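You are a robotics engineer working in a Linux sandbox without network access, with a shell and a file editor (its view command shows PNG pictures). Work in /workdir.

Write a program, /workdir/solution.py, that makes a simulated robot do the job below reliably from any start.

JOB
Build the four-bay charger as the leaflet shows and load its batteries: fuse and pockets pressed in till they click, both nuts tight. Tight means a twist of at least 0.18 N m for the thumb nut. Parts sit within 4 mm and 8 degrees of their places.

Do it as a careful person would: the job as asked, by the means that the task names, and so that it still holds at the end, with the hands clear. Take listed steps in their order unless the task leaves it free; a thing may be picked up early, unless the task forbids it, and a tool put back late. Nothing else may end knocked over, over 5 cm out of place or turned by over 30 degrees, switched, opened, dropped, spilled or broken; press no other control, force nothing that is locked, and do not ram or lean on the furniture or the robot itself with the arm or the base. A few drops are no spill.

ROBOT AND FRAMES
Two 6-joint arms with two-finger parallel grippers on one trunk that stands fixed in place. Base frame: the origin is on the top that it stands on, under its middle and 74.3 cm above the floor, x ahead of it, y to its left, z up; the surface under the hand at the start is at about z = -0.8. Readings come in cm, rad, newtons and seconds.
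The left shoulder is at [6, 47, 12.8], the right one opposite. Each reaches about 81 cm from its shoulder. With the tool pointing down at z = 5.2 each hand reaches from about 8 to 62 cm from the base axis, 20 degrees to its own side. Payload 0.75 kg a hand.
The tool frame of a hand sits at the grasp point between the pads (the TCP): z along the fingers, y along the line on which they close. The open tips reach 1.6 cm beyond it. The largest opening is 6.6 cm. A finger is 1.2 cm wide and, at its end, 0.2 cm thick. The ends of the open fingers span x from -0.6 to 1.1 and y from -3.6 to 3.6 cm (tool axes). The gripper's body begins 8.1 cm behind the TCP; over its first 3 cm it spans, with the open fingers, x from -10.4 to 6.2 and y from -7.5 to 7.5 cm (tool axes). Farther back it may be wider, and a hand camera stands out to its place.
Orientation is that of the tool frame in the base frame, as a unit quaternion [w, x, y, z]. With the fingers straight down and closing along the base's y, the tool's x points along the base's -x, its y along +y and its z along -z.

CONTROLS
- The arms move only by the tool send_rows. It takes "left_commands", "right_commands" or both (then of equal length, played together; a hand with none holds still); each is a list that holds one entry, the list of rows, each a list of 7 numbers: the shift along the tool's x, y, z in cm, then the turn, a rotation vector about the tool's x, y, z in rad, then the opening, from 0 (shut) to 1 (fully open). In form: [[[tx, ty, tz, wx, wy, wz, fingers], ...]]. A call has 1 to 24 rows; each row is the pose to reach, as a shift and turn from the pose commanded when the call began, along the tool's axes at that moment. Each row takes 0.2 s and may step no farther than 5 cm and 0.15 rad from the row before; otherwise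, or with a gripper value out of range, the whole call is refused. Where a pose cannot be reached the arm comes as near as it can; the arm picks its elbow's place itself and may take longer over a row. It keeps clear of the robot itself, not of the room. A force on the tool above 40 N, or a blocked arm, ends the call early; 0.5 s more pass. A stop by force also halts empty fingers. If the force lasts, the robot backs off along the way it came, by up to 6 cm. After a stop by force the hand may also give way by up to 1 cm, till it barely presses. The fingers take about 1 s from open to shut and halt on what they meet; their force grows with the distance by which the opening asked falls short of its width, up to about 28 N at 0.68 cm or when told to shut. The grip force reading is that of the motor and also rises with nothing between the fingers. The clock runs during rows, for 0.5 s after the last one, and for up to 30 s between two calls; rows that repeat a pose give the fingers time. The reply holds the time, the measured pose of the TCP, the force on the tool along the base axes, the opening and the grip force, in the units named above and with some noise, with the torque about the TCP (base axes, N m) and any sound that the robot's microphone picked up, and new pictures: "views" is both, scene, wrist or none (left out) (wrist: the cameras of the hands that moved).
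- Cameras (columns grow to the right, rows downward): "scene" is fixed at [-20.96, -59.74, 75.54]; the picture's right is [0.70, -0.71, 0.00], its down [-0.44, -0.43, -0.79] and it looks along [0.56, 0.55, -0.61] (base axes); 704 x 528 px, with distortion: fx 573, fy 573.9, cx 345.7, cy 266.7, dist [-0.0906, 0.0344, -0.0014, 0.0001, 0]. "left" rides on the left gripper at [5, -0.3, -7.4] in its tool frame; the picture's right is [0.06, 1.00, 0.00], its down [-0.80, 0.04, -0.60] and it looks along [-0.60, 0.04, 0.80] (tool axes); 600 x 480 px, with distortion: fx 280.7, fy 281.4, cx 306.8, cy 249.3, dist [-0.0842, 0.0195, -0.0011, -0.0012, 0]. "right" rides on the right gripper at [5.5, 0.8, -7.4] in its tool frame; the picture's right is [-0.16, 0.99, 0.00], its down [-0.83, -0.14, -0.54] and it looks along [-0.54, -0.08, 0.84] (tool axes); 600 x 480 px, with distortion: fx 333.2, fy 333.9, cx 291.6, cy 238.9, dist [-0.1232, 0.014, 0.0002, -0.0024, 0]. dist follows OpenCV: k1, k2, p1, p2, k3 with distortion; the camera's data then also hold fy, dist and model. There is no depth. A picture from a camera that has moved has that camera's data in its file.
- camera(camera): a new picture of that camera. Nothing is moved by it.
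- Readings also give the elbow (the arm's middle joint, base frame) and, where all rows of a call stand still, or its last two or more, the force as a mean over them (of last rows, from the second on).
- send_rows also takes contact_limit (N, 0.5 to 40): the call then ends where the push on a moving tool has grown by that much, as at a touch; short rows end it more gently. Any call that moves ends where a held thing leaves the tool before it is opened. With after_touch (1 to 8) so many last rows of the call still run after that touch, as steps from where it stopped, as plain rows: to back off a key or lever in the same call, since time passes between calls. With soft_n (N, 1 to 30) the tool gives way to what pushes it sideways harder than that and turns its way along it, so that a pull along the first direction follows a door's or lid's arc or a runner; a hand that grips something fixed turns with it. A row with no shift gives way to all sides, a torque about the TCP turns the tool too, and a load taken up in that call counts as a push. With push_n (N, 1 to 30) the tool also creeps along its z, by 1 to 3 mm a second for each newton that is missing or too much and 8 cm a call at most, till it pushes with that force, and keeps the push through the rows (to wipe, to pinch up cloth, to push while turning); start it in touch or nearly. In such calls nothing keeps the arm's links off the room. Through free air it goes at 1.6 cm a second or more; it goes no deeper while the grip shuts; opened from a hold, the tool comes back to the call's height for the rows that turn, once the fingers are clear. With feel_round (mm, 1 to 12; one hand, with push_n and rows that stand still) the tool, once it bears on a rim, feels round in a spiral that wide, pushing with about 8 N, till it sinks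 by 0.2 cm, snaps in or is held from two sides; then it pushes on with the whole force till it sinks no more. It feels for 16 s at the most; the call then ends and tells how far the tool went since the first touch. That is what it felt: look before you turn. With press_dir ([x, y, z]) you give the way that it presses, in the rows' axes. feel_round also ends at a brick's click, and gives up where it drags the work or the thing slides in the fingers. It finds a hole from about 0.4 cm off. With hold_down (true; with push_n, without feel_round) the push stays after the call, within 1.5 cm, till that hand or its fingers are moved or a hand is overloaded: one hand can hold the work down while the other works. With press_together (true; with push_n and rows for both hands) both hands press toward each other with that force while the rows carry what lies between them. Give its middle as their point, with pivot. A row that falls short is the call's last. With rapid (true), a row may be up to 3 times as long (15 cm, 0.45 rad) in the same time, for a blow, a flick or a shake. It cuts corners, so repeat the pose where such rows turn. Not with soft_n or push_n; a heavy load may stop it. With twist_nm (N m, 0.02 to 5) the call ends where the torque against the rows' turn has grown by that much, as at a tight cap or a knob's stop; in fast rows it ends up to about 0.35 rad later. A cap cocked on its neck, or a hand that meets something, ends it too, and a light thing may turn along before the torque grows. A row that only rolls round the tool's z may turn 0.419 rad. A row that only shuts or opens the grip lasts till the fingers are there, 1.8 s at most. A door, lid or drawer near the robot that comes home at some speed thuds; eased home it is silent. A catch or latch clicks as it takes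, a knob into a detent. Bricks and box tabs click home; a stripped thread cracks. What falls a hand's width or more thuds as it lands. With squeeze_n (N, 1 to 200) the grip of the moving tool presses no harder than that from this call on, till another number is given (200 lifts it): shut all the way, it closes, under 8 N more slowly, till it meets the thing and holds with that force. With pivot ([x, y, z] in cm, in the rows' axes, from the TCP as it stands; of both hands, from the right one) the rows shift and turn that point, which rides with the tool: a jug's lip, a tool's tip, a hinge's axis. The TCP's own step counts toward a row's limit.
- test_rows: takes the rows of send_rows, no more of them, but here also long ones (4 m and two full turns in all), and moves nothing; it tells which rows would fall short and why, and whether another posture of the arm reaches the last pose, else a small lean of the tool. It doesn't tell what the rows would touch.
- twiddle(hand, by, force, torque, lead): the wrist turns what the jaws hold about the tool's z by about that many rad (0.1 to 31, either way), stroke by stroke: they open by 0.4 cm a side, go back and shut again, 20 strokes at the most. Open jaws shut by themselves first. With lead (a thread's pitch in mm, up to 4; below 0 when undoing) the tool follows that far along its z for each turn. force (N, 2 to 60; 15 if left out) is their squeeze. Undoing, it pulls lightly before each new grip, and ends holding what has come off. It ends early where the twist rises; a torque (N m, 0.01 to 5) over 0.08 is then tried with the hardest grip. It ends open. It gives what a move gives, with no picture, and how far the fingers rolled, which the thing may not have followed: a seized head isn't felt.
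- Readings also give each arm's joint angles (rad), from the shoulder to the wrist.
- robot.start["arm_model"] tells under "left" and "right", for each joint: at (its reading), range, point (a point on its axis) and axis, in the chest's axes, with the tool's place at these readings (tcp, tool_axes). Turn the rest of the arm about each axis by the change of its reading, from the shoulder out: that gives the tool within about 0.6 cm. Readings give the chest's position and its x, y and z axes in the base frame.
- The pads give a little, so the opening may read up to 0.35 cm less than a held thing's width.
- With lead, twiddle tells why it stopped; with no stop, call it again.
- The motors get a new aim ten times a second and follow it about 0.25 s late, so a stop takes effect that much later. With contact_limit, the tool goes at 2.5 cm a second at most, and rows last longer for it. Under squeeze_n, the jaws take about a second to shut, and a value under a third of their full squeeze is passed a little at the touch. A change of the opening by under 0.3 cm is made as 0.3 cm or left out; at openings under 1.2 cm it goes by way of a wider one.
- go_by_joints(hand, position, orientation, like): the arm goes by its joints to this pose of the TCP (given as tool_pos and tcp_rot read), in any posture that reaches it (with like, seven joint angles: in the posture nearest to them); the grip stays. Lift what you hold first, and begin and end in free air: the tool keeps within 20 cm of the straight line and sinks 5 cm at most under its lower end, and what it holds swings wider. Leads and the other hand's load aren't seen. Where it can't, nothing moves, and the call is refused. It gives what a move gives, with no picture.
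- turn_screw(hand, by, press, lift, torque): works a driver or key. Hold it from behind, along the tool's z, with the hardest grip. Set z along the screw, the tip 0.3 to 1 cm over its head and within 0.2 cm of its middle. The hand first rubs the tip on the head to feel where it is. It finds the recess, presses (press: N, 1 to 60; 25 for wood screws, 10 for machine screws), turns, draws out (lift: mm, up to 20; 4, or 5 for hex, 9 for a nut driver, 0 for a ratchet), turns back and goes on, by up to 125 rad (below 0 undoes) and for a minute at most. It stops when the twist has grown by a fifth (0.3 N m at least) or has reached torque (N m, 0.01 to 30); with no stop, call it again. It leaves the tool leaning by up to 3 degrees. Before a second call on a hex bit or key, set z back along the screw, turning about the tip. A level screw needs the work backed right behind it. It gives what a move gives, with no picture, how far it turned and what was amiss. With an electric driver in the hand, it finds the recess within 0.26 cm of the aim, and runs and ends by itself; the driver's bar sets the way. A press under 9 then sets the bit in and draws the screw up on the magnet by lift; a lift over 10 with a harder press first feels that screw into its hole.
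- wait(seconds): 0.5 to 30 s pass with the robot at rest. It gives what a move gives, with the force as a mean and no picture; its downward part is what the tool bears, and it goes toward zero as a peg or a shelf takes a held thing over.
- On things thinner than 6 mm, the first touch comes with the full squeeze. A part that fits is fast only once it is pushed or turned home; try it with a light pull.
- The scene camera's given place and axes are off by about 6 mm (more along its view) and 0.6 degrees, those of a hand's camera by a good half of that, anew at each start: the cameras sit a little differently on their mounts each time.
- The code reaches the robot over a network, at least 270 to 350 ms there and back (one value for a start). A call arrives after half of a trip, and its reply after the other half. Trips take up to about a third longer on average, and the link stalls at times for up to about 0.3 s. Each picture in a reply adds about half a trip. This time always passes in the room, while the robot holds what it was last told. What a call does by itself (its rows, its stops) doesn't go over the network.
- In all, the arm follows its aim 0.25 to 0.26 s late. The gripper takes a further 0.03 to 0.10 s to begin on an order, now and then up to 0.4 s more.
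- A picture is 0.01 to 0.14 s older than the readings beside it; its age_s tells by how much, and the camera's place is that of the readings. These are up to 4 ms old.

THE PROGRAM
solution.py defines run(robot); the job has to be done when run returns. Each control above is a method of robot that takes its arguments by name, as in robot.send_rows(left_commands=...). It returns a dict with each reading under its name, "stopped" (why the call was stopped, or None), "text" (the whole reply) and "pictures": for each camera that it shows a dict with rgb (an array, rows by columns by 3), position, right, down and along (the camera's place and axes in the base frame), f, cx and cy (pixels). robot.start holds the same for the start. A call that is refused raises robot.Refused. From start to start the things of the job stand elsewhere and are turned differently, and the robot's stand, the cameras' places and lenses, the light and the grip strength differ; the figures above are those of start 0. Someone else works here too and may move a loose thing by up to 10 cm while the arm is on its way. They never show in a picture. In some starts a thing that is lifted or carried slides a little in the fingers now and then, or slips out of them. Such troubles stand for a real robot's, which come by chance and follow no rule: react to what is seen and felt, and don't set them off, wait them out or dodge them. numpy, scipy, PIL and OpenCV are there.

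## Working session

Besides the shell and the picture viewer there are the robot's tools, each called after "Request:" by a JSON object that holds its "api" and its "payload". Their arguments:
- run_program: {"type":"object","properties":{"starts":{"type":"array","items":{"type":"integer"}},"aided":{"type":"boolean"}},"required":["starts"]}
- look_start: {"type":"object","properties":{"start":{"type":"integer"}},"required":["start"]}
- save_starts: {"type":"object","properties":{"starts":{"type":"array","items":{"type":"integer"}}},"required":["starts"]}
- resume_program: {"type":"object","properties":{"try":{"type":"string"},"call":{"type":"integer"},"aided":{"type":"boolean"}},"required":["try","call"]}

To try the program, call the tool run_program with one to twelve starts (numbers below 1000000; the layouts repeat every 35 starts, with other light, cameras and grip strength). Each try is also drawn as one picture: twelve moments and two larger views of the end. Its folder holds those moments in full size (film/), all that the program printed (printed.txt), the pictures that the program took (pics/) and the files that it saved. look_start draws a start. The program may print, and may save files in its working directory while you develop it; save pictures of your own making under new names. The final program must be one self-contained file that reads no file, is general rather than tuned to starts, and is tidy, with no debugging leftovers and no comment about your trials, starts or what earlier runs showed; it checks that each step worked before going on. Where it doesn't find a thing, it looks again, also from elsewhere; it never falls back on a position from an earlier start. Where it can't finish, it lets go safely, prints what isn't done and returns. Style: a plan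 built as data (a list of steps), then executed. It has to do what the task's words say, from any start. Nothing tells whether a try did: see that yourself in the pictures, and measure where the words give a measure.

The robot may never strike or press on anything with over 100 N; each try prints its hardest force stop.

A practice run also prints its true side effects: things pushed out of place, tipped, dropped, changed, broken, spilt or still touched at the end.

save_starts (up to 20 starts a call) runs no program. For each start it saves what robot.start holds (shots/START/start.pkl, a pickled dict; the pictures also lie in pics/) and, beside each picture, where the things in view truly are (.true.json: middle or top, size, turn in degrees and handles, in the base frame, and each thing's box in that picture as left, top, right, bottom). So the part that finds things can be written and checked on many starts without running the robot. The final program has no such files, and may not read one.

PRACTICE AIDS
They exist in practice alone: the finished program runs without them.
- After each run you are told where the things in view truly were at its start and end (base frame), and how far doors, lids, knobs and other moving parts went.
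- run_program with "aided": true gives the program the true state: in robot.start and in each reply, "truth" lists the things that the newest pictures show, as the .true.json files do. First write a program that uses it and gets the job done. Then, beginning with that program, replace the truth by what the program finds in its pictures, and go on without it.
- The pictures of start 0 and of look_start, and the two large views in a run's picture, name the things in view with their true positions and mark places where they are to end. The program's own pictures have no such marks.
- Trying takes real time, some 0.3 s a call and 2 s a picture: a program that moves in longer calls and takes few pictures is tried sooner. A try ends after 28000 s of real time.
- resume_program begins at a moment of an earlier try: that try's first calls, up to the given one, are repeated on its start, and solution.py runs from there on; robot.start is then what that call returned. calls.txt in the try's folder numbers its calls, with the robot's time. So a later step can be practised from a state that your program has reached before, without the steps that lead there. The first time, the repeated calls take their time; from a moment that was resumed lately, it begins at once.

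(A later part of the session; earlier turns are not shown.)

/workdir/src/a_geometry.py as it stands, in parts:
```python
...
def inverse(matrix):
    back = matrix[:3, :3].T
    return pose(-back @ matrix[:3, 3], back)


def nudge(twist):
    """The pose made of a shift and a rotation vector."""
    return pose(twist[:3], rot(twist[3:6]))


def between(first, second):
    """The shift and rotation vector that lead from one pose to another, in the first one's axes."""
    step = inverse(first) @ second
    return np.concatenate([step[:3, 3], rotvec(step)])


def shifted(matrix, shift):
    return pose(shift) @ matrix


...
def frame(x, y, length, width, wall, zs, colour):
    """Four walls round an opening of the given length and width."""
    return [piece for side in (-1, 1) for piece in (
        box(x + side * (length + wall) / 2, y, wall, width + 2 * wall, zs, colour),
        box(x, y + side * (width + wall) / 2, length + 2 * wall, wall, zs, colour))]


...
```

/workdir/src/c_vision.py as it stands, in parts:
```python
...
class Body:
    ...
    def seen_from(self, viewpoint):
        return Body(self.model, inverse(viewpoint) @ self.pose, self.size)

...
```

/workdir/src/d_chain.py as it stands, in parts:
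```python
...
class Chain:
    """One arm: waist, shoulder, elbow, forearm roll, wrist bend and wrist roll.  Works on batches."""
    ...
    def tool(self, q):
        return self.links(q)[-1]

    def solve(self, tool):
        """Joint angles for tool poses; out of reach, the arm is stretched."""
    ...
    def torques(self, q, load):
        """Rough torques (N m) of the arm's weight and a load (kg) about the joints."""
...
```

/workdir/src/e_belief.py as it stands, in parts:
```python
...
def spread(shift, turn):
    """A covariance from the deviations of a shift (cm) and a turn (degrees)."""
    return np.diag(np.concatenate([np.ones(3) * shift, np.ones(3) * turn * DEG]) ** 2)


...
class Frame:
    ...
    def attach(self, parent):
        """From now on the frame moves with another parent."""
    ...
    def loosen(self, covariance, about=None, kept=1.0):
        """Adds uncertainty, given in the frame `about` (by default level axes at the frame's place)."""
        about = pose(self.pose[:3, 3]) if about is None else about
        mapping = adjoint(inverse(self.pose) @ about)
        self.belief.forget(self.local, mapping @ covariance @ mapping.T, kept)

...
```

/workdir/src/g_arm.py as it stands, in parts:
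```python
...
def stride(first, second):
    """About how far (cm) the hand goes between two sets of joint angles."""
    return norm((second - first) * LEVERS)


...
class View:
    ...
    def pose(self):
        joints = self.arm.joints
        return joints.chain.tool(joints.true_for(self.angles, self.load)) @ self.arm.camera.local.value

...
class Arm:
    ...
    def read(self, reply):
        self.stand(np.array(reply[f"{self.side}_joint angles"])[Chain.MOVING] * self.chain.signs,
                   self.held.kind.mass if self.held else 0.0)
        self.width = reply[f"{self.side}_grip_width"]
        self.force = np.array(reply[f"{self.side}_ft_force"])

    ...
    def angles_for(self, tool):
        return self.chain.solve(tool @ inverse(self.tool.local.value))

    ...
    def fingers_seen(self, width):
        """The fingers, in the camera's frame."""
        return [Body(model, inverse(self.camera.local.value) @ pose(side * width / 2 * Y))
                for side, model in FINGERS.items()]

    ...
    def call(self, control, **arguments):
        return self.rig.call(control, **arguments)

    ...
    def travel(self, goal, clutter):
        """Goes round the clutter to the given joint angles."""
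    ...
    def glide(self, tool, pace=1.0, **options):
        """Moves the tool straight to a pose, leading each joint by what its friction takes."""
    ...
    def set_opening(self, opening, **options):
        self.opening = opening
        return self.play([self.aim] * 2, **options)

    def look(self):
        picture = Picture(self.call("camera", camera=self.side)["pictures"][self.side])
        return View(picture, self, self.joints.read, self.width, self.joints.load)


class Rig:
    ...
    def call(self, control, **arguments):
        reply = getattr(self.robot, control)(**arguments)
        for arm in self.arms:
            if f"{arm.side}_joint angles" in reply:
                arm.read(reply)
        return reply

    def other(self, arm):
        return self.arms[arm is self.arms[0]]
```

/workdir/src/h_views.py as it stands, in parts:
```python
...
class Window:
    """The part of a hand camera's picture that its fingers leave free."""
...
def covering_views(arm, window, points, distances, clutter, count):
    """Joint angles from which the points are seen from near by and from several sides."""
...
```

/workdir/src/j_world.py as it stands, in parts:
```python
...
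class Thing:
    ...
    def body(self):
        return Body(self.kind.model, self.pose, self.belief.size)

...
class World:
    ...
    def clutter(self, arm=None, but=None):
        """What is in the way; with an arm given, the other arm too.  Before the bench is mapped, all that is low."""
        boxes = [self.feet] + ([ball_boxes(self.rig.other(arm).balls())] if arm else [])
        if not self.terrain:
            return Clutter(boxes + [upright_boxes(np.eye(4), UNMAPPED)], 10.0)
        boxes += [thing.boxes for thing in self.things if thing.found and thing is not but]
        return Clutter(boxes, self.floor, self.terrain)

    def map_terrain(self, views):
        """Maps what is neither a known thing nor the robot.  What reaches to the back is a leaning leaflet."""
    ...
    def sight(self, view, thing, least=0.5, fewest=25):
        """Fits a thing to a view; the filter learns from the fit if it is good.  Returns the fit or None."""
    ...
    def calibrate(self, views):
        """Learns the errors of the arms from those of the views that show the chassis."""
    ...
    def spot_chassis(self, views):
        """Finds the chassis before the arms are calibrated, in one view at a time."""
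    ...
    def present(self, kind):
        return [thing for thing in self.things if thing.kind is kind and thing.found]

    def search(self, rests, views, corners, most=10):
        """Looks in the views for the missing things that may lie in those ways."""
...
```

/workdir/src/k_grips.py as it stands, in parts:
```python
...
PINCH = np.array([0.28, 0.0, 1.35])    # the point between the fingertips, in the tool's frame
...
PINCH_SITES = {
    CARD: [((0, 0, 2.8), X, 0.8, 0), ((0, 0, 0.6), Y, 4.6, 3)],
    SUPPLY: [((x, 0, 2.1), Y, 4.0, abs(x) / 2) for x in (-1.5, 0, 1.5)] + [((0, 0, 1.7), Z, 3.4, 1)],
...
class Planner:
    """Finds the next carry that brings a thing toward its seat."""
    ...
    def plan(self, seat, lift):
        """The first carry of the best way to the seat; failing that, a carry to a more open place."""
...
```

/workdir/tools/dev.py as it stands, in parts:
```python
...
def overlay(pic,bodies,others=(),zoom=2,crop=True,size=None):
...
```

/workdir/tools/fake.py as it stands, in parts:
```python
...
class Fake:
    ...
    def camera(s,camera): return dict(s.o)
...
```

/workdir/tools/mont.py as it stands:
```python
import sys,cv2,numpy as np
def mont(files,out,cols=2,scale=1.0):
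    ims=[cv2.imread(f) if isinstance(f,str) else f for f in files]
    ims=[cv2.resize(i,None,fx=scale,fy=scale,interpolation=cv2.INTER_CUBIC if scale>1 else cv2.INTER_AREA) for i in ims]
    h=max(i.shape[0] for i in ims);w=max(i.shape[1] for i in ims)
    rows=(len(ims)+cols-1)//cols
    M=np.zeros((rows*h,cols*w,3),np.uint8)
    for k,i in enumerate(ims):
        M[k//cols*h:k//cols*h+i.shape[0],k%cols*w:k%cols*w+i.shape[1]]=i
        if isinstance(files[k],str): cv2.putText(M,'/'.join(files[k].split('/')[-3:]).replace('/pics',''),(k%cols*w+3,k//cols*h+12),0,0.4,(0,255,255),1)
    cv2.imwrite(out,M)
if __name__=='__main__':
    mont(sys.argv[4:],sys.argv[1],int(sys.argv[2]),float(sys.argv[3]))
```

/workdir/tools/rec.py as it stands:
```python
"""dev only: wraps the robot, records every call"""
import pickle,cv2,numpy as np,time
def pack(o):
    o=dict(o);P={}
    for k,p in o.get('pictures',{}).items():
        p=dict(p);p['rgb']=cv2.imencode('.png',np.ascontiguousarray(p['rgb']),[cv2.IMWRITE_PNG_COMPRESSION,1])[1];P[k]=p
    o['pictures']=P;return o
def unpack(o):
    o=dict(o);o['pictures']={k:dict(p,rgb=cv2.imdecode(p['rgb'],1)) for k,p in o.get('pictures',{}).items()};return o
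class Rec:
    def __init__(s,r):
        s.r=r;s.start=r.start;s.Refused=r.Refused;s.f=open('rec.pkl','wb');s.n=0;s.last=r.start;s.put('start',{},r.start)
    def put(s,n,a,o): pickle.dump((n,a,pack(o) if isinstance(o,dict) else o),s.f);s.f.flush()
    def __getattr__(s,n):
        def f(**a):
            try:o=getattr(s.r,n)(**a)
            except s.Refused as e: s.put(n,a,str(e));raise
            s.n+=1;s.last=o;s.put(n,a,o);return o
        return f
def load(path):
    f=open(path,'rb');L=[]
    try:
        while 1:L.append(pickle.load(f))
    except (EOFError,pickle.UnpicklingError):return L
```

```bash
cd /workdir && cat > src/l_survey.py <<'E'
# --------------------------------------------------------------------------
# Looking round the bench
# --------------------------------------------------------------------------

class Lookout:
    """Moves the hand cameras about to find things."""

    def __init__(self, world):
        self.world, self.rig = world, world.rig

    def park(self, arm):
        home = np.array([-0.1 * np.sign(arm.chain.shoulder[1]), -0.5, 1.8, 0, 1.5, 0])
        if stride(arm.joints.true, home) > 6:
            arm.travel(home, self.world.clutter(arm, arm.held))

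    def go(self, arm, angles):
        self.park(self.rig.other(arm))
        arm.travel(angles, self.world.clutter(arm, arm.held))

    def tour(self, arm, points, distances, count):
        """Views of the points from several sides."""
        self.park(self.rig.other(arm))
        arm.opening, views = FULL_OPENING, []
        window = Window(arm, arm.fingers_seen(FULL_OPENING))
        for angles in covering_views(arm, window, points, distances, self.world.clutter(arm), count):
            try:
                self.go(arm, angles)
                views.append(arm.look())
            except Trouble as trouble:
                print(f"One view is left out: {trouble}.")
        return views

    def sweep(self, count):
        """Views of the whole bench."""
        views = []
        for arm in self.rig.arms:
            side = np.sign(arm.chain.shoulder[1])
            points = [(x, y * side, 2.0) for x in range(-2, 66, 4) for y in range(-6, 62, 4) if x > 15 or y < 37]
            views += self.tour(arm, np.array(points), (25, 40), count)
        return views

    def survey(self):
        """Calibrates the arms on the chassis, finds the parts and maps what else stands about."""
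        world, belief = self.world, self.rig.belief
        views = self.sweep(14)
        world.spot_chassis(views)
        for arm in self.rig.arms[::-1]:
            views += self.tour(arm, world.chassis.body.points(CHASSIS.middles), (22, 40), 5)
        unknown = belief.covariance.copy()
        world.calibrate(views)
        belief.covariance = 0.3 * unknown
        world.calibrate(views)
        for kinds in ([COVER, CARD_RACK, PACK_RACK], [PACK, CARD], [HOLDER, SUPPLY, FAN, CAPACITOR, FUSE, POCKET, NUT]):
            world.search([USUAL_RESTS[kind] for kind in kinds], views, BENCH)
        world.map_terrain(views)


E
cat > tools/ck.py <<'E'
"""dev only: checkpoints of the program's state"""
from dev import *
import dev,io
from rec import Rec
def _consts():
    G=vars(dev);D={k:v for k,v in G.items() if isinstance(v,Kind)}
    D.update({'step%d'%i:s for i,s in enumerate(G.get('PLAN',[]))});return D
def save(obj,robot,tag):
    ids={id(v):k for k,v in _consts().items()};ids[id(robot)]='robot'
    class P(pickle.Pickler):
        def persistent_id(s,o):return ids.get(id(o))
    with open(f'ck_{tag}_{robot.n}.pkl','wb') as f:P(f).dump(obj)
def restore(path,robot):
    D=dict(_consts(),robot=robot)
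    class U(pickle.Unpickler):
        def persistent_load(s,k):return D[k]
    if robot is not None:robot.n=int(path.split('_')[-1][:-4])
    return U(open(path,'rb')).load()
E
cat > solution.py <<'E'
import os;os.environ['OMP_NUM_THREADS']='1'
import sys;sys.path.insert(0,'/workdir/tools')
from ck import *
def run(robot):
    robot=Rec(robot);rig=Rig(robot);W=World(rig);L=Lookout(W);L.survey()
    rig.call('wait',seconds=.5);save(L,robot,'survey')
    print('missing',[t.kind.name for t in W.things if not t.found],robot.n,time.process_time())
E
```

```text
(no output)
```

Request:
{"api": "run_program", "payload": {"starts": [12,13,16,18], "aided": true}}

```text
start 12: the program ran to its end; ended at 198 s after 85 calls; force stops 0; side effects: none; picture: runs/011_start12/film.png
truly, at the start (base frame, cm): charger chassis middle [22.0, 6.9, 3.6], turned -85.0 degrees; power supply middle [12.1, 33.3, 1.6], turned -141.0 degrees; circuit card middle [33.1, 19.0, 2.5], turned 104.0 degrees; circuit card middle [33.9, 15.6, 2.5], turned 104.0 degrees; circuit card middle [34.8, 12.1, 2.5], turned 106.0 degrees; circuit card middle [34.4, 9.7, 2.5], turned 101.0 degrees; cooling fan middle [19.1, -8.0, 1.9], turned -21.0 degrees; capacitor middle [9.4, -8.5, 1.6], turned 67.0 degrees; charger cover middle [36.3, 43.5, 3.7], turned 173.0 degrees; training pack middle [25.8, -25.7, 4.2], turned 90.0 degrees; training pack middle [30.3, -25.7, 4.2], turned 90.0 degrees; training pack middle [34.9, -25.7, 4.2], turned 90.0 degrees; fuse middle [30.0, -6.7, 0.3], turned 149.0 degrees; thumb nut middle [35.5, -16.2, 0.7], turned -18.0 degrees; battery pocket middle [1.6, 12.8, 1.1], turned 42.0 degrees; battery pocket middle [26.7, 33.0, 1.1], turned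 -21.0 degrees
truly, at the end (base frame, cm): charger chassis middle [22.0, 6.9, 3.6], turned -85.0 degrees; power supply middle [12.1, 33.3, 1.6], turned -141.0 degrees; circuit card middle [33.1, 19.0, 2.5], turned 104.0 degrees; circuit card middle [33.9, 15.6, 2.5], turned 104.0 degrees; circuit card middle [34.8, 12.1, 2.5], turned 106.0 degrees; circuit card middle [34.4, 9.7, 2.5], turned 101.0 degrees; cooling fan middle [19.1, -8.0, 1.9], turned -21.0 degrees; capacitor middle [9.4, -8.5, 1.6], turned 67.0 degrees; charger cover middle [36.3, 43.5, 3.7], turned 173.0 degrees; training pack middle [21.2, -25.7, 4.2], turned 90.0 degrees; training pack middle [25.8, -25.7, 4.2], turned 90.0 degrees; training pack middle [30.3, -25.7, 4.2], turned 90.0 degrees; training pack middle [34.9, -25.7, 4.2], turned 90.0 degrees; fuse middle [30.0, -6.7, 0.3], turned 149.0 degrees; thumb nut middle [35.5, -16.2, 0.7], turned -18.0 degrees; battery pocket middle [1.6, 12.8, 1.1], turned 42.0 degrees
One view is left out: the left arm finds no clear way.
missing ['pack'] 85 30.290907848

start 13: the program ran to its end; ended at 203 s after 90 calls; force stops 0; side effects: none; picture: runs/011_start13/film.png
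truly, at the start (base frame, cm): charger chassis middle [31.5, -7.9, 2.9], turned -99.0 degrees; power supply middle [47.7, 13.8, 0.9], turned -42.0 degrees; circuit card middle [46.0, 5.0, 1.8], turned 83.0 degrees; circuit card middle [45.6, 1.5, 1.8], turned 83.0 degrees; circuit card middle [45.6, -0.8, 1.8], turned 80.0 degrees; circuit card middle [43.9, -4.2, 1.8], turned 79.0 degrees; cooling fan middle [40.2, -21.4, 1.2], turned -90.0 degrees; capacitor middle [17.7, -33.2, 1.0], turned 76.0 degrees; charger cover middle [46.8, 36.7, 3.0], turned -156.0 degrees; training pack middle [24.1, -38.4, 3.5], turned 75.0 degrees; training pack middle [28.6, -39.6, 3.5], turned -105.0 degrees; training pack middle [33.0, -40.7, 3.5], turned 75.0 degrees; training pack middle [37.4, -41.9, 3.5], turned 75.0 degrees; fuse middle [12.5, -5.9, -0.3], turned -27.0 degrees; thumb nut middle [45.9, -29.2, 0.0], turned 116.0 degrees; thumb nut middle [24.9, -31.0, 0.0], turned -175.0 degrees
truly, at the end (base frame, cm): charger chassis middle [31.5, -7.9, 2.9], turned -99.0 degrees; power supply middle [47.7, 13.8, 0.9], turned -42.0 degrees; circuit card middle [46.0, 5.0, 1.8], turned 83.0 degrees; circuit card middle [45.6, 1.5, 1.8], turned 83.0 degrees; circuit card middle [45.6, -0.8, 1.8], turned 80.0 degrees; circuit card middle [43.9, -4.2, 1.8], turned 79.0 degrees; cooling fan middle [40.2, -21.4, 1.2], turned -90.0 degrees; capacitor middle [17.7, -33.2, 1.0], turned 76.0 degrees; charger cover middle [46.8, 36.7, 3.0], turned -156.0 degrees; training pack middle [24.1, -38.4, 3.5], turned 75.0 degrees; training pack middle [28.6, -39.6, 3.5], turned -105.0 degrees; training pack middle [33.0, -40.7, 3.5], turned 75.0 degrees; training pack middle [37.4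, -41.9, 3.5], turned 75.0 degrees; thumb nut middle [45.9, -29.2, 0.0], turned 116.0 degrees; thumb nut middle [24.9, -31.0, 0.0], turned -175.0 degrees; battery pocket middle [17.2, 19.6, 0.4], turned -148.0 degrees
missing [] 90 25.155512179

start 16: the program ran to its end; ended at 221 s after 93 calls; force stops 0; side effects: none; picture: runs/011_start16/film.png
truly, at the start (base frame, cm): charger chassis middle [31.4, 1.1, 3.4], turned -95.0 degrees; power supply middle [13.4, -22.6, 1.3], turned 176.0 degrees; circuit card middle [46.4, -5.3, 2.2], turned 98.0 degrees; circuit card middle [46.4, -8.6, 2.2], turned 90.0 degrees; circuit card middle [47.2, -10.7, 2.2], turned 95.0 degrees; circuit card middle [47.5, -14.4, 2.2], turned 95.0 degrees; cooling fan middle [29.8, -33.9, 1.6], turned 114.0 degrees; capacitor middle [11.9, -14.1, 1.4], turned 17.0 degrees; charger cover middle [46.2, 27.6, 3.5], turned -89.0 degrees; training pack middle [36.0, -29.1, 4.0], turned 98.0 degrees; training pack middle [40.8, -28.5, 4.0], turned 98.0 degrees; training pack middle [45.5, -27.8, 4.0], turned 98.0 degrees; training pack middle [50.2, -27.2, 4.0], turned 98.0 degrees; fuse middle [27.1, -17.4, 0.0], turned -165.0 degrees; thumb nut middle [45.6, 6.8, 0.4], turned 158.0 degrees; thumb nut middle [29.3, -29.3, 0.4], turned 137.0 degrees
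truly, at the end (base frame, cm): charger chassis middle [31.4, 1.1, 3.4], turned -95.0 degrees; power supply middle [13.4, -22.6, 1.3], turned 176.0 degrees; circuit card middle [46.4, -5.3, 2.2], turned 98.0 degrees; circuit card middle [46.4, -8.6, 2.2], turned 90.0 degrees; circuit card middle [47.2, -10.7, 2.2], turned 95.0 degrees; circuit card middle [47.5, -14.4, 2.2], turned 95.0 degrees; capacitor middle [11.9, -14.1, 1.4], turned 17.0 degrees; charger cover middle [46.2, 27.6, 3.5], turned -89.0 degrees; training pack middle [36.0, -29.1, 4.0], turned 98.0 degrees; training pack middle [40.8, -28.5, 4.0], turned 98.0 degrees; training pack middle [45.5, -27.8, 4.0], turned 98.0 degrees; training pack middle [50.2, -27.2, 4.0], turned 98.0 degrees; fuse middle [27.1, -17.4, 0.0], turned -165.0 degrees; thumb nut middle [45.6, 6.8, 0.4], turned 158.0 degrees; thumb nut middle [29.3, -29.3, 0.4], turned 137.0 degrees; battery pocket middle [12.8, 25.6, 0.8], turned 73.0 degrees
missing [] 93 25.616202356

start 18: the program ran to its end; ended at 194 s after 92 calls; force stops 0; side effects: none; picture: runs/011_start18/film.png
truly, at the start (base frame, cm): charger chassis middle [24.8, 3.9, 3.6], turned -179.0 degrees; power supply middle [25.9, 22.8, 1.5], turned -101.0 degrees; circuit card middle [42.7, -1.1, 2.4], turned 111.0 degrees; circuit card middle [44.4, -3.1, 2.4], turned 112.0 degrees; circuit card middle [45.8, -6.5, 2.4], turned 110.0 degrees; circuit card middle [47.2, -10.0, 2.4], turned 112.0 degrees; cooling fan middle [30.0, -16.7, 1.8], turned 171.0 degrees; capacitor middle [30.2, -11.8, 1.6], turned 32.0 degrees; charger cover middle [45.5, 36.5, 3.7], turned -167.0 degrees; training pack middle [31.7, -30.5, 4.2],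 turned 65.0 degrees; training pack middle [35.9, -32.5, 4.2], turned 65.0 degrees; training pack middle [40.2, -34.5, 4.2], turned 65.0 degrees; training pack middle [44.5, -36.6, 4.2], turned 65.0 degrees; fuse middle [12.9, -21.1, 0.2], turned 167.0 degrees; thumb nut middle [35.8, -7.2, 0.6], turned 160.0 degrees; thumb nut middle [22.9, -6.6, 0.6], turned -81.0 degrees
truly, at the end (base frame, cm): charger chassis middle [24.8, 3.9, 3.6], turned -179.0 degrees; power supply middle [25.9, 22.8, 1.5], turned -101.0 degrees; circuit card middle [42.7, -1.1, 2.4], turned 111.0 degrees; circuit card middle [44.4, -3.1, 2.4], turned 112.0 degrees; circuit card middle [45.8, -6.5, 2.4], turned 110.0 degrees; circuit card middle [47.2, -10.0, 2.4], turned 112.0 degrees; cooling fan middle [30.0, -16.7, 1.8], turned 171.0 degrees; capacitor middle [30.2, -11.8, 1.6], turned 32.0 degrees; charger cover middle [45.5, 36.5, 3.7], turned -167.0 degrees; training pack middle [31.7, -30.5, 4.2], turned 65.0 degrees; training pack middle [35.9, -32.5, 4.2], turned 65.0 degrees; training pack middle [40.2, -34.5, 4.2], turned 65.0 degrees; training pack middle [44.5, -36.6, 4.2], turned 65.0 degrees; fuse middle [12.9, -21.1, 0.2], turned 167.0 degrees; thumb nut middle [35.8, -7.2, 0.6], turned 160.0 degrees; thumb nut middle [22.9, -6.6, 0.6], turned -81.0 degrees
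missing [] 92 26.507694047
```

```bash
cd /workdir
python - <<'E'
p='src/k_grips.py';s=open(p).read()
s=s.replace("CARD: [((0, 0, 2.8), X, 0.8, 0),","CARD: [((0, 0, 2.8), X, 0.8, 0), ((0, 0, 3.3), X, 0.8, 0.4),")
open(p,'w').write(s)
E
cat > solution.py <<'E'
import os;os.environ['OMP_NUM_THREADS']='1'
import sys;sys.path.insert(0,'/workdir/tools')
from ck import *
def run(robot):
    robot=Rec(robot);L=restore('/workdir/runs/011_start16/ck_survey_93.pkl',robot);W=L.world;rig=L.rig;B=rig.belief;ims=[]
    def f(d):return np.r_[d[:3]*10,d[3:]/DEG].round(1)
    def see(a,*ts):
        v=a.look()
        for t in ts:
            r0=inverse(a.tool.pose)@t.pose;r=W.sight(v,t,.4);r1=inverse(a.tool.pose)@t.pose
            print('  see',t.kind.name,r and (round(r.match,2),r.points,round(r.strain,1)),f(between(r0,r1)))
        ims.append(overlay(v.picture,[t.body.seen_from(a.camera.pose) for t in ts],v.fingers,1,False))
    def gl(a,T,pace=1.,**k):
        o=a.glide(T,pace,**k);print('  glide',f(between(T,a.tool.pose)),a.force,o['stopped'] or '')
    for kind,spot in ((CARD,CARD_SEATS[0]),(SUPPLY,SUPPLY_SEAT)):
        t=min(W.present(kind),key=lambda t:t.pose[1,3]);local=pose(np.array([*spot,PLATE])*B.size)
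        m=Planner(W,t).plan(W.chassis.pose@local,3);a=m.arm;local=inverse(W.chassis.pose)@m.target
        print(kind.name,a.side,m.cost)
        a.opening=min(m.width+2,6.6);L.go(a,a.angles_for(t.pose@m.grip@pose(-5*Z)));see(a,t)
        gl(a,t.pose@m.grip@pose(-2.5*Z));see(a,t);gl(a,t.pose@m.grip@pose(-2*Z));gl(a,t.pose@m.grip,.4)
        o=a.set_opening(0);print('shut',a.width,m.width,o[a.side+'_grasp_force'],a.force,f(between(t.pose@m.grip,a.tool.pose)))
        t.frame.attach(a.tool);a.held=t;t.frame.loosen(spread(.15,3),a.tool.pose@pose(PINCH))
        gl(a,shifted(a.tool.pose,3*Z),.5);see(a,t)
        goal=lambda h:shifted(W.chassis.pose@local,h*Z)@inverse(t.frame.local.value)
        L.go(a,a.angles_for(goal(3)));t.frame.loosen(spread(.1,2),a.tool.pose@pose(PINCH));see(a,t,W.chassis)
        gl(a,goal(1.7),.5);see(a,t,W.chassis);gl(a,goal(1.5));gl(a,goal(1.3));gl(a,goal(-.1),.25);see(a,t,W.chassis)
        print('part',f(between(W.chassis.pose@local,t.pose)))
        t.frame.attach(W.chassis.frame);a.held=None;a.set_opening(min(m.width+1.5,6.6));gl(a,a.tool.pose@pose(-5*Z));t.frame.loosen(spread(.1,2));see(a,t,W.chassis)
        print('part',f(between(W.chassis.pose@local,t.pose)))
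    mont(ims,'/workdir/tmp/a.png',4,.7)
E
```

```text
(no output)
```

Request:
{"api": "resume_program", "payload": {"try": "011_start16", "call": 93, "aided": true}}

```text
start 16: the program ran to its end; ended at 295 s after 45 calls; force stops 0; side effects: none; picture: runs/012_start16/film.png
truly, at the start (base frame, cm): charger chassis middle [31.4, 1.1, 3.4], turned -95.0 degrees; power supply middle [13.4, -22.6, 1.3], turned 176.0 degrees; circuit card middle [46.4, -5.3, 2.2], turned 98.0 degrees; circuit card middle [46.4, -8.6, 2.2], turned 90.0 degrees; circuit card middle [47.2, -10.7, 2.2], turned 95.0 degrees; circuit card middle [47.5, -14.4, 2.2], turned 95.0 degrees; cooling fan middle [29.8, -33.9, 1.6], turned 114.0 degrees; capacitor middle [11.9, -14.1, 1.4], turned 17.0 degrees; charger cover middle [46.2, 27.6, 3.5], turned -89.0 degrees; training pack middle [36.0, -29.1, 4.0], turned 98.0 degrees; training pack middle [40.8, -28.5, 4.0], turned 98.0 degrees; training pack middle [45.5, -27.8, 4.0], turned 98.0 degrees; training pack middle [50.2, -27.2, 4.0], turned 98.0 degrees; fuse middle [27.1, -17.4, 0.0], turned -165.0 degrees; thumb nut middle [45.6, 6.8, 0.4], turned 158.0 degrees; thumb nut middle [29.3, -29.3, 0.4], turned 137.0 degrees
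truly, at the end (base frame, cm): charger chassis middle [31.4, 1.1, 3.4], turned -95.0 degrees; power supply middle [35.4, 3.6, 2.1], turned 86.0 degrees; circuit card middle [46.4, -5.3, 2.2], turned 98.0 degrees; circuit card middle [46.4, -8.6, 2.2], turned 90.0 degrees; circuit card middle [47.2, -10.7, 2.2], turned 95.0 degrees; circuit card middle [28.2, 7.6, 2.5], turned 85.0 degrees; cooling fan middle [29.8, -33.9, 1.6], turned 114.0 degrees; capacitor middle [11.9, -14.1, 1.4], turned 17.0 degrees; charger cover middle [46.2, 27.6, 3.5], turned -89.0 degrees; training pack middle [36.0, -29.1, 4.0], turned 98.0 degrees; training pack middle [40.8, -28.5, 4.0], turned 98.0 degrees; training pack middle [45.5, -27.8, 4.0], turned 98.0 degrees; training pack middle [50.2, -27.2, 4.0], turned 98.0 degrees; fuse middle [27.1, -17.4, 0.0], turned -165.0 degrees; thumb nut middle [45.6, 6.8, 0.4], turned 158.0 degrees; thumb nut middle [29.3, -29.3, 0.4], turned 137.0 degrees
-1.  -0.6  2. ] 
shut 0.72 0.8319527213180996 28.2 [1.1 1.  2.1] [ 2.2 -0.1 -0.8  0.2  0.4  0. ]
  glide [-1.   1.   5.2 -0.4 -0.1  0.3] [ 1.1  0.1 -4.6] 
  see card (0.65, 390, 0.3) [ 0.3 -0.2  0.5 -0.2 -0.2 -0.3]
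  see card (0.65, 388, 0.1) [-0.1 -0.  -0.  -0.1 -0.  -0.1]
  see chassis (0.71, 535, 3.3) [ 1.3 -0.4  0.1 -0.  -0.1  0.1]
  glide [ 0.1 -1.  -0.1  0.2 -0.1  0.1] [0.8 3.  2.8] 
  see card (0.6, 393, 0.4) [-0.   0.  -0.1 -0.   0.  -0.1]
  see chassis (0.69, 509, 1.6) [ 0.2 -0.2 -0.3 -0.  -0.   0.1]
  glide [-0.9  0.9  3.8 -0.3 -0.  -0.1] [ 4.6 14.6 -0.2] 
  glide [ 1.2 -0.7 -2.7  0.2  0.1  0.1] [-1.2 -2.6 -2.3] 
  glide [  2.7  -2.1 -10.4   0.7   0.7  -0.1] [-0.2  2.9 14.4] 
  see card (0.61, 402, 1.5) [-0.1  0.1 -0.   0.2  0.2 -0.1]
  see chassis (0.67, 491, 2.2) [ 0.2 -0.5  0.1 -0.  -0.   0.1]
part [ 2.9 -0.9  9.7 -0.5 -0.6  0.1]
  glide [-2.   0.8  6.6 -0.4 -0.2 -0.1] [-0.5  1.9 -4.2] 
  see card (0.42, 357, 3.4) [-2.9  1.8 -0.6 -0.3 -6.4  0.3]
  see chassis (0.73, 652, 1.0) [ 0.1  0.  -0.2 -0.   0.   0.1]
part [ 0.5  0.6  9.2 -0.8 -6.9  0.3]
power supply right 3.575614633730487
  see power supply (0.87, 466, 1.1) [ 0.3  0.4  1.2 -0.1  0.3  0.3]
  glide [-0.2  0.4  0.6  0.2  0.1 -0.2] [1.2 0.8 2.3] 
  see power supply (0.84, 518, 0.9) [ 0.1 -0.3  0.1  0.1 -0.  -0. ]
  glide [-0.8  1.1  1.  -0.  -0.   0.1] [1.5 0.7 2.3] 
  glide [ 0.6 -1.   2.   0.1  0.1 -0.2] [0.3 0.7 2.8] 
shut 4.1 4.156960958097046 27.9 [ 0.3 -0.8  2.3] [ 1.4 -1.   2.5  0.2  0.2 -0.1]
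  glide [-0.1 -1.6  2.2  0.5  0.1 -0. ] [ 0.3  0.7 -7. ] 
  see power supply (0.73, 474, 0.7) [-0.6 -1.2  0.1  0.3  0.  -0.1]
  see power supply (0.77, 456, 0.2) [ 0.1  0.2 -0.1  0.4 -0.1  0.1]
  see chassis (0.67, 250, 2.8) [ 1.1 -1.1  0.6 -0.  -0.  -0. ]
  glide [ 2.3  0.9 -1.3 -0.2  0.4  0.1] [-4.5 -5.5 -2.3] 
  see power supply (0.78, 471, 0.5) [ 0.  -0.  -0.  -0.   0.  -0.1]
  see chassis (0.66, 239, 4.1) [-0.3  0.6  1.2  0.   0.1  0. ]
  glide [-0.2 -0.4  3.9  0.1 -0.   0.2] [ 6.6 10.2 -1.3] 
  glide [-1.3 -0.7  2.1  0.2 -0.4 -0.3] [-1.3 -0.3 -5.3] 
  glide [ 1.5  0.6 -6.3 -0.   0.3 -0. ] [-0.1  0.1  8.2] 
  see power supply (0.77, 468, 0.8) [-0.  -0.1  0.  -0.1  0.  -0. ]
  see chassis (0.65, 230, 1.6) [ 0.3 -0.3 -0.2 -0.   0.   0. ]
part [-1.2  1.1  5.7 -0.1  0.3 -0. ]
  glide [-0.7 -0.6  5.6  0.1 -0.5 -0.1] [ 0.3  1.3 -2.8] 
  see power supply (0.89, 467, 3.8) [ 1.6 -0.5 -4.2  0.2  0.1  0.2]
  see chassis (0.69, 369, 1.4) [ 0.   0.1 -0.4  0.   0.   0. ]
part [0.3 0.5 2.3 0.1 0.3 0.1]
```

View /workdir/tmp/a.png

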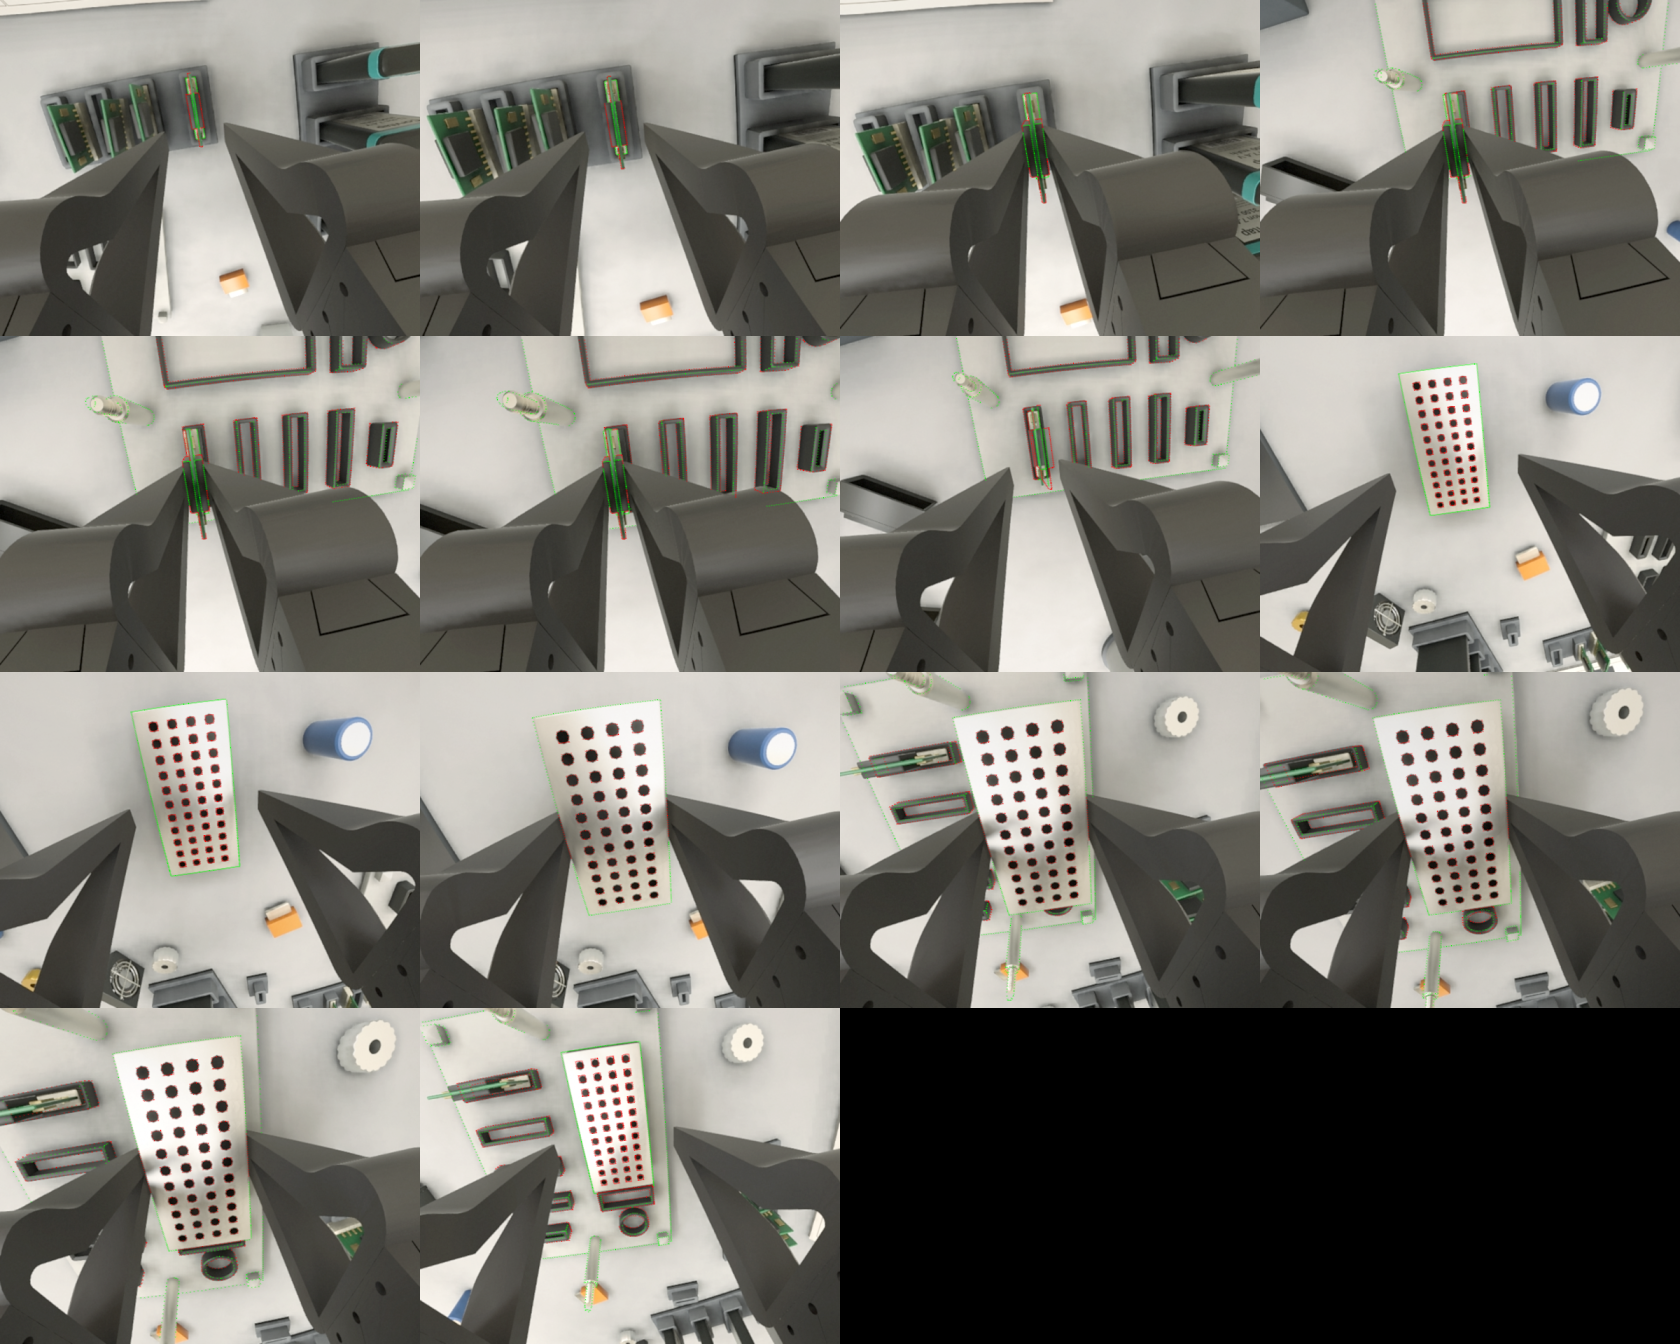

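```bash
cd /workdir && head -8 runs/012_start16/printed.txt; cat > tools/t_servo.py <<'E'
from dev import *
import rec
L=rec.load(sys.argv[1]+'/rec.pkl');st=pickle.load(open('/workdir/shots/0/start.pkl','rb'))
ch={k:Chain(st['arm_model'][k],np.array(st['chest position'])) for k in('left','right')}
from ck import restore
class R:pass
S=restore(sys.argv[2],R());aim={a.side:ch[a.side].tool(a.aim) for a in S.rig.arms};last={};la={}
for n,a,o in L[1:]:
    if n!='send_rows':continue
    k='left' if 'left_commands' in a else 'right';rows=a[k+'_commands'][0];aim[k]=aim[k]@nudge(np.array(rows[-1]))
    q=np.array(o[k+'_joint angles'])[Chain.MOVING]*ch[k].signs;qa=ch[k].solve(aim[k]);g=Arm.GIVE*ch[k].torques(q,0)
    if k in last:print(k[0],len(rows),'daim',((qa-la[k])*1e3).round().astype(int),'dq',((q-last[k])*1e3).round().astype(int),'lead',((qa+g-q)*1e3).round().astype(int))
    last[k]=q;la[k]=qa
E
python tools/t_servo.py runs/012_start16 runs/011_start16/ck_survey_93.pkl
```

```text
card right 4.363767807222269
  see card (0.73, 213, 1.7) [-0.   1.9 -0.6 -0.1 -0.7  0.6]
  glide [ 0.3 -1.6  0.1  0.1  0.4 -0.1] [1.3 0.8 2.1] 
  see card (0.72, 261, 1.5) [ 0.6 -0.2  0.2 -0.1 -0.3  0.2]
  glide [-0.9  0.8  1.7 -0.2 -0.5 -0.1] [-2.  -1.6  0.5] 
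  glide [ 0.8  0.4 -0.8  0.   0.   0.1] [-1.  -0.6  2. ] 
shut 0.72 0.8319527213180996 28.2 [1.1 1.  2.1] [ 2.2 -0.1 -0.8  0.2  0.4  0. ]
  glide [-1.   1.   5.2 -0.4 -0.1  0.3] [ 1.1  0.1 -4.6] 
r 1 daim [  8  12  -5  -1  -5 -31] dq [  9   7   0  -3 -21 -26] lead [-1 16 -7  0  6 -7]
r 4 daim [-14  46  41   9 -81 -17] dq [ -9  47  31   1 -80 -14] lead [ -6  16   3   8   5 -10]
r 1 daim [ -6   7   5   8 -17  -4] dq [ -8  12   0  12  -2 -13] lead [ -4  11   7   4 -10  -1]
r 5 daim [ -5  34   6 -14 -46  10] dq [ -6  33   4  -7 -47   7] lead [-3 12  9 -3 -9  2]
r 2 daim [0 0 0 0 0 0] dq [ 0  0  0 -3 -7  0] lead [-3 12  9  0 -2  2]
r 6 daim [  0 -59 -55  12  83 -21] dq [  0 -29 -39   3  73  -7] lead [ -3 -19  -7   9   8 -13]
r 6 daim [ 117   65 -421   -7  396   86] dq [ 112   29 -410    4  389   74] lead [  3  18 -17  -2  15  -1]
r 12 daim [ 436  355 -343  -77  109  559] dq [ 438  360 -352  -79  119  551] lead [ 1 17 -8  0  5  7]
r 5 daim [  0   7  66   4 -52  14] dq [  0  12  45   4 -44  16] lead [ 1 12 12  0 -3  6]
r 1 daim [  0 -25  14  -4  -8   0] dq [  0   0  21  -2 -12   2] lead [  1 -13   6  -2   1   4]
r 1 daim [  0  -2 -13   1  -1   0] dq [  0  -2 -12   0   4   0] lead [  2 -13   4  -2  -4   5]
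r 7 daim [  0  29  43  -2 -44  11] dq [  4  -3  28  -9 -34   8] lead [ -2  19  19   5 -13   8]
r 2 daim [0 0 0 0 0 0] dq [ 0  9  2  4 -7  6] lead [-2 10 17  1 -7  2]
r 6 daim [  27  -44 -134   -3  148  -18] dq [ 22 -21 -98   2 128 -11] lead [  3 -13 -19  -4  13  -5]
r 24 daim [-153 -954 1557  370 -469 2701] dq [-148 -964 1524  359 -452 2686] lead [ -3 -17  12   5  -4  10]
r 3 daim [-13 -79 130  31 -39 225] dq [-12 -89 136  35 -46 225] lead [-4 -9  6  0  3 10]
r 3 daim [  8  59  49  17 -90 -19] dq [  2  47  45  16 -82 -10] lead [ 2  3  9  2 -5  1]
r 1 daim [  2   8  15   2 -24   2] dq [  1   9  12   2 -28   2] lead [ 3  2 12  2 -1  2]
r 5 daim [ 10  48  35  10 -76 -11] dq [ 11  45  39  12 -80 -11] lead [2 5 7 0 2 2]
r 2 daim [0 0 0 0 0 0] dq [2 2 0 2 0 2] lead [ 0  3  7 -2  2  0]
r 6 daim [  0 -88 -55 -15 117  25] dq [  0 -70 -41 -16 117  23] lead [  0 -15  -6  -1   3   2]
r 17 daim [  -96   438 -1368   -70   693   652] dq [  -91   421 -1359   -72   689   651] lead [ -5  10 -14   1   8   3]
r 12 daim [ -44  511 -146   -7 -311  859] dq [ -46  518 -155   -3 -298  857] lead [-3 10 -5 -2 -6  5]
r 4 daim [ -5  12  47  11 -47   1] dq [ -5  16  27   7 -47   3] lead [-3  5 15  1 -6  3]
r 1 daim [ -1 -17   4  -5  -1 -10] dq [ 0  4 13  0 -9 -2] lead [ -3 -16   6  -4   2  -5]
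r 1 daim [ 0 -3 -1 -1  3 -3] dq [ 0  0  1 -2  5 -7] lead [ -4 -19   5  -3   0  -1]
r 5 daim [  0  34  25   7 -42   4] dq [ -2   3  14   4 -29   0] lead [ -2  13  16   0 -13   3]
r 2 daim [0 0 0 0 0 0] dq [ 0  0  4  0 -9  4] lead [-2 13 12  0 -4 -1]
r 5 daim [ -7 -81 -71  -4 121   5] dq [ -5 -49 -56  -4 113   2] lead [ -4 -19  -4   0   4   2]
```

```bash
cd /workdir && cat runs/008_start2/solution.py | head -50; head -60 runs/008_start2/printed.txt | cut -c1-170
```

```text
import sys;sys.path.insert(0,'/workdir/tools')
from ex import *
def run(robot):
    LOG.append(robot.start)
    L=Arm(robot,'left');R=Arm(robot,'right')
    L.absolute([33,40,25],down(0));R.absolute([33,-40,25],down(0))
    rng=np.random.default_rng(2)
    for A in (L,R):
        home=A.q.copy();sg=1 if A is L else -1
        for p in ([28,20,16],[28,5,16],[28,-3,13]):
            q=ik(A.side,np.array(p,float)*[1,sg,1],down(-50*sg))
            A.goq(q,tag='go')
            for k in range(8): A.log(robot.wait(seconds=.5),'wait')
            for k in range(5):
                d=rng.choice([-1,1],6)*.03
                A.goq(q+d,tag='off',hold=0)
                A.poses([fk(A.side,q+d*t) for t in np.linspace(1,0,7)[1:]],tag='ramp')
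            for k in range(5):
                d=rng.choice([-1,1],6)*np.array([.008,.03,.018,.012,.012,.008])
                A.poses([fk(A.side,q+d*t*(-1)**i) for i,t in enumerate(np.linspace(1,0,10)) for _ in range(2)],tag='dither')
            for k in range(16):
                A.poses([(A.p+[0,0,-.1],A.R)],tag='down')
        A.goq(home)
    print(robot.test_rows(left_commands=[[[0,0,0,0,0,0,1]]]))
    print(robot.test_rows(left_commands=[[[-80,0,0,0,0,0,1]]]))
    o=robot.send_rows(left_commands=[[[0,0,0,0,0,0,1]]*4]);print(o['text'],o.keys())
    save()
{'stopped': None, 'text': 'every row is in reach', 'every row is in reach': '', 'truth': [{'name': 'charger chassis', 'centre': [31.0, -2.5, 3.3], 'size': [19.8, 14.2, 7.
{'stopped': None, 'text': 'left hand would fall short: row 1 (row 1: the arm is stretched; short by 56.2 cm and 0.0 rad; no clear posture reaches the last pose from here)
time: 428.9
left_tool_pos: [33.21, 39.83, 24.38]
left_tcp_rot: [-0.009, 0.0, 1.0, 0.001]
left_ft_force: [4.8, -1.4, 1.5]
left_mean force: [4.8, -1.37, 1.83]
left_wrist_torque: [0.04, -0.03, 0.02]
left_grip_width: 6.59
left_grasp_force: 0.1
left_joint angles: [0.257, -0.244, 0.0, 1.782, 0.002, 1.621, 0.255]
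left_elbow: [4.6, 47.4, 43.41]
right_tool_pos: [33.26, -39.92, 24.49]
right_tcp_rot: [-0.008, -0.003, 1.0, -0.001]
right_ft_force: [5.1, 1.7, 2.5]
right_mean force: [5.29, 2.03, 2.66]
right_wrist_torque: [-0.07, 0.02, -0.01]
right_grip_width: 6.59
right_grasp_force: 0.0
right_joint angles: [0.253, -0.244, 0.0, 1.778, 0.003, 1.625, 0.246]
right_elbow: [4.5, -47.39, 43.4]
left joints allow a turn about the tool's z of: [3.316, -2.793]
chest position: [0.0, 0.0, 12.8]
chest axes: [[1.0, 0.0, 0.0], [0.0, 1.0, 0.0], [0.0, 0.0, 1.0]] dict_keys(['stopped', 'text', 'time', 'left_tool_pos', 'left_tcp_rot', 'left_ft_force', 'left_mean force',
```

```bash
cd /workdir && ls runs/008_start2; grep -n "def log" -A4 tools/ex.py; grep -n "def save" -A3 tools/ex.py; cat > tmp/q.py <<'E'
import sys;sys.path.insert(0,'/workdir/tools')
from dev import *
L=pickle.load(open(glob.glob('/workdir/runs/008_start2/*.pkl')[0],'rb'))
print([k for k in L[5].keys()])
E
python tmp/q.py
```

```text
calls.txt
film
film.png
log.pkl
pics
printed.txt
solution.py
35:    def log(s,o,tag):
36-        o['tag']=tag;o['cmd']=(s.side,s.p,s.R);o['qcmd']=s.q.copy();o['g']=s.g;LOG.append(o)
37-        if o['stopped']: print(tag,o['stopped'])
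38-        return o
39-    def absolute(s,p,R):
67:def save(): pickle.dump(LOG,open('log.pkl','wb'))
['stopped', 'text', 'time', 'left_tool_pos', 'left_tcp_rot', 'left_ft_force', 'left_mean force', 'left_wrist_torque', 'left_grip_width', 'left_grasp_force', 'left_joint angles', 'left_elbow', 'right_tool_pos', 'right_tcp_rot', 'right_ft_force', 'right_mean force', 'right_wrist_torque', 'right_grip_width', 'right_grasp_force', 'right_joint angles', 'right_elbow', 'chest position', 'chest axes', 'truth', 'pictures', 'tag', 'cmd', 'qcmd', 'g']
```

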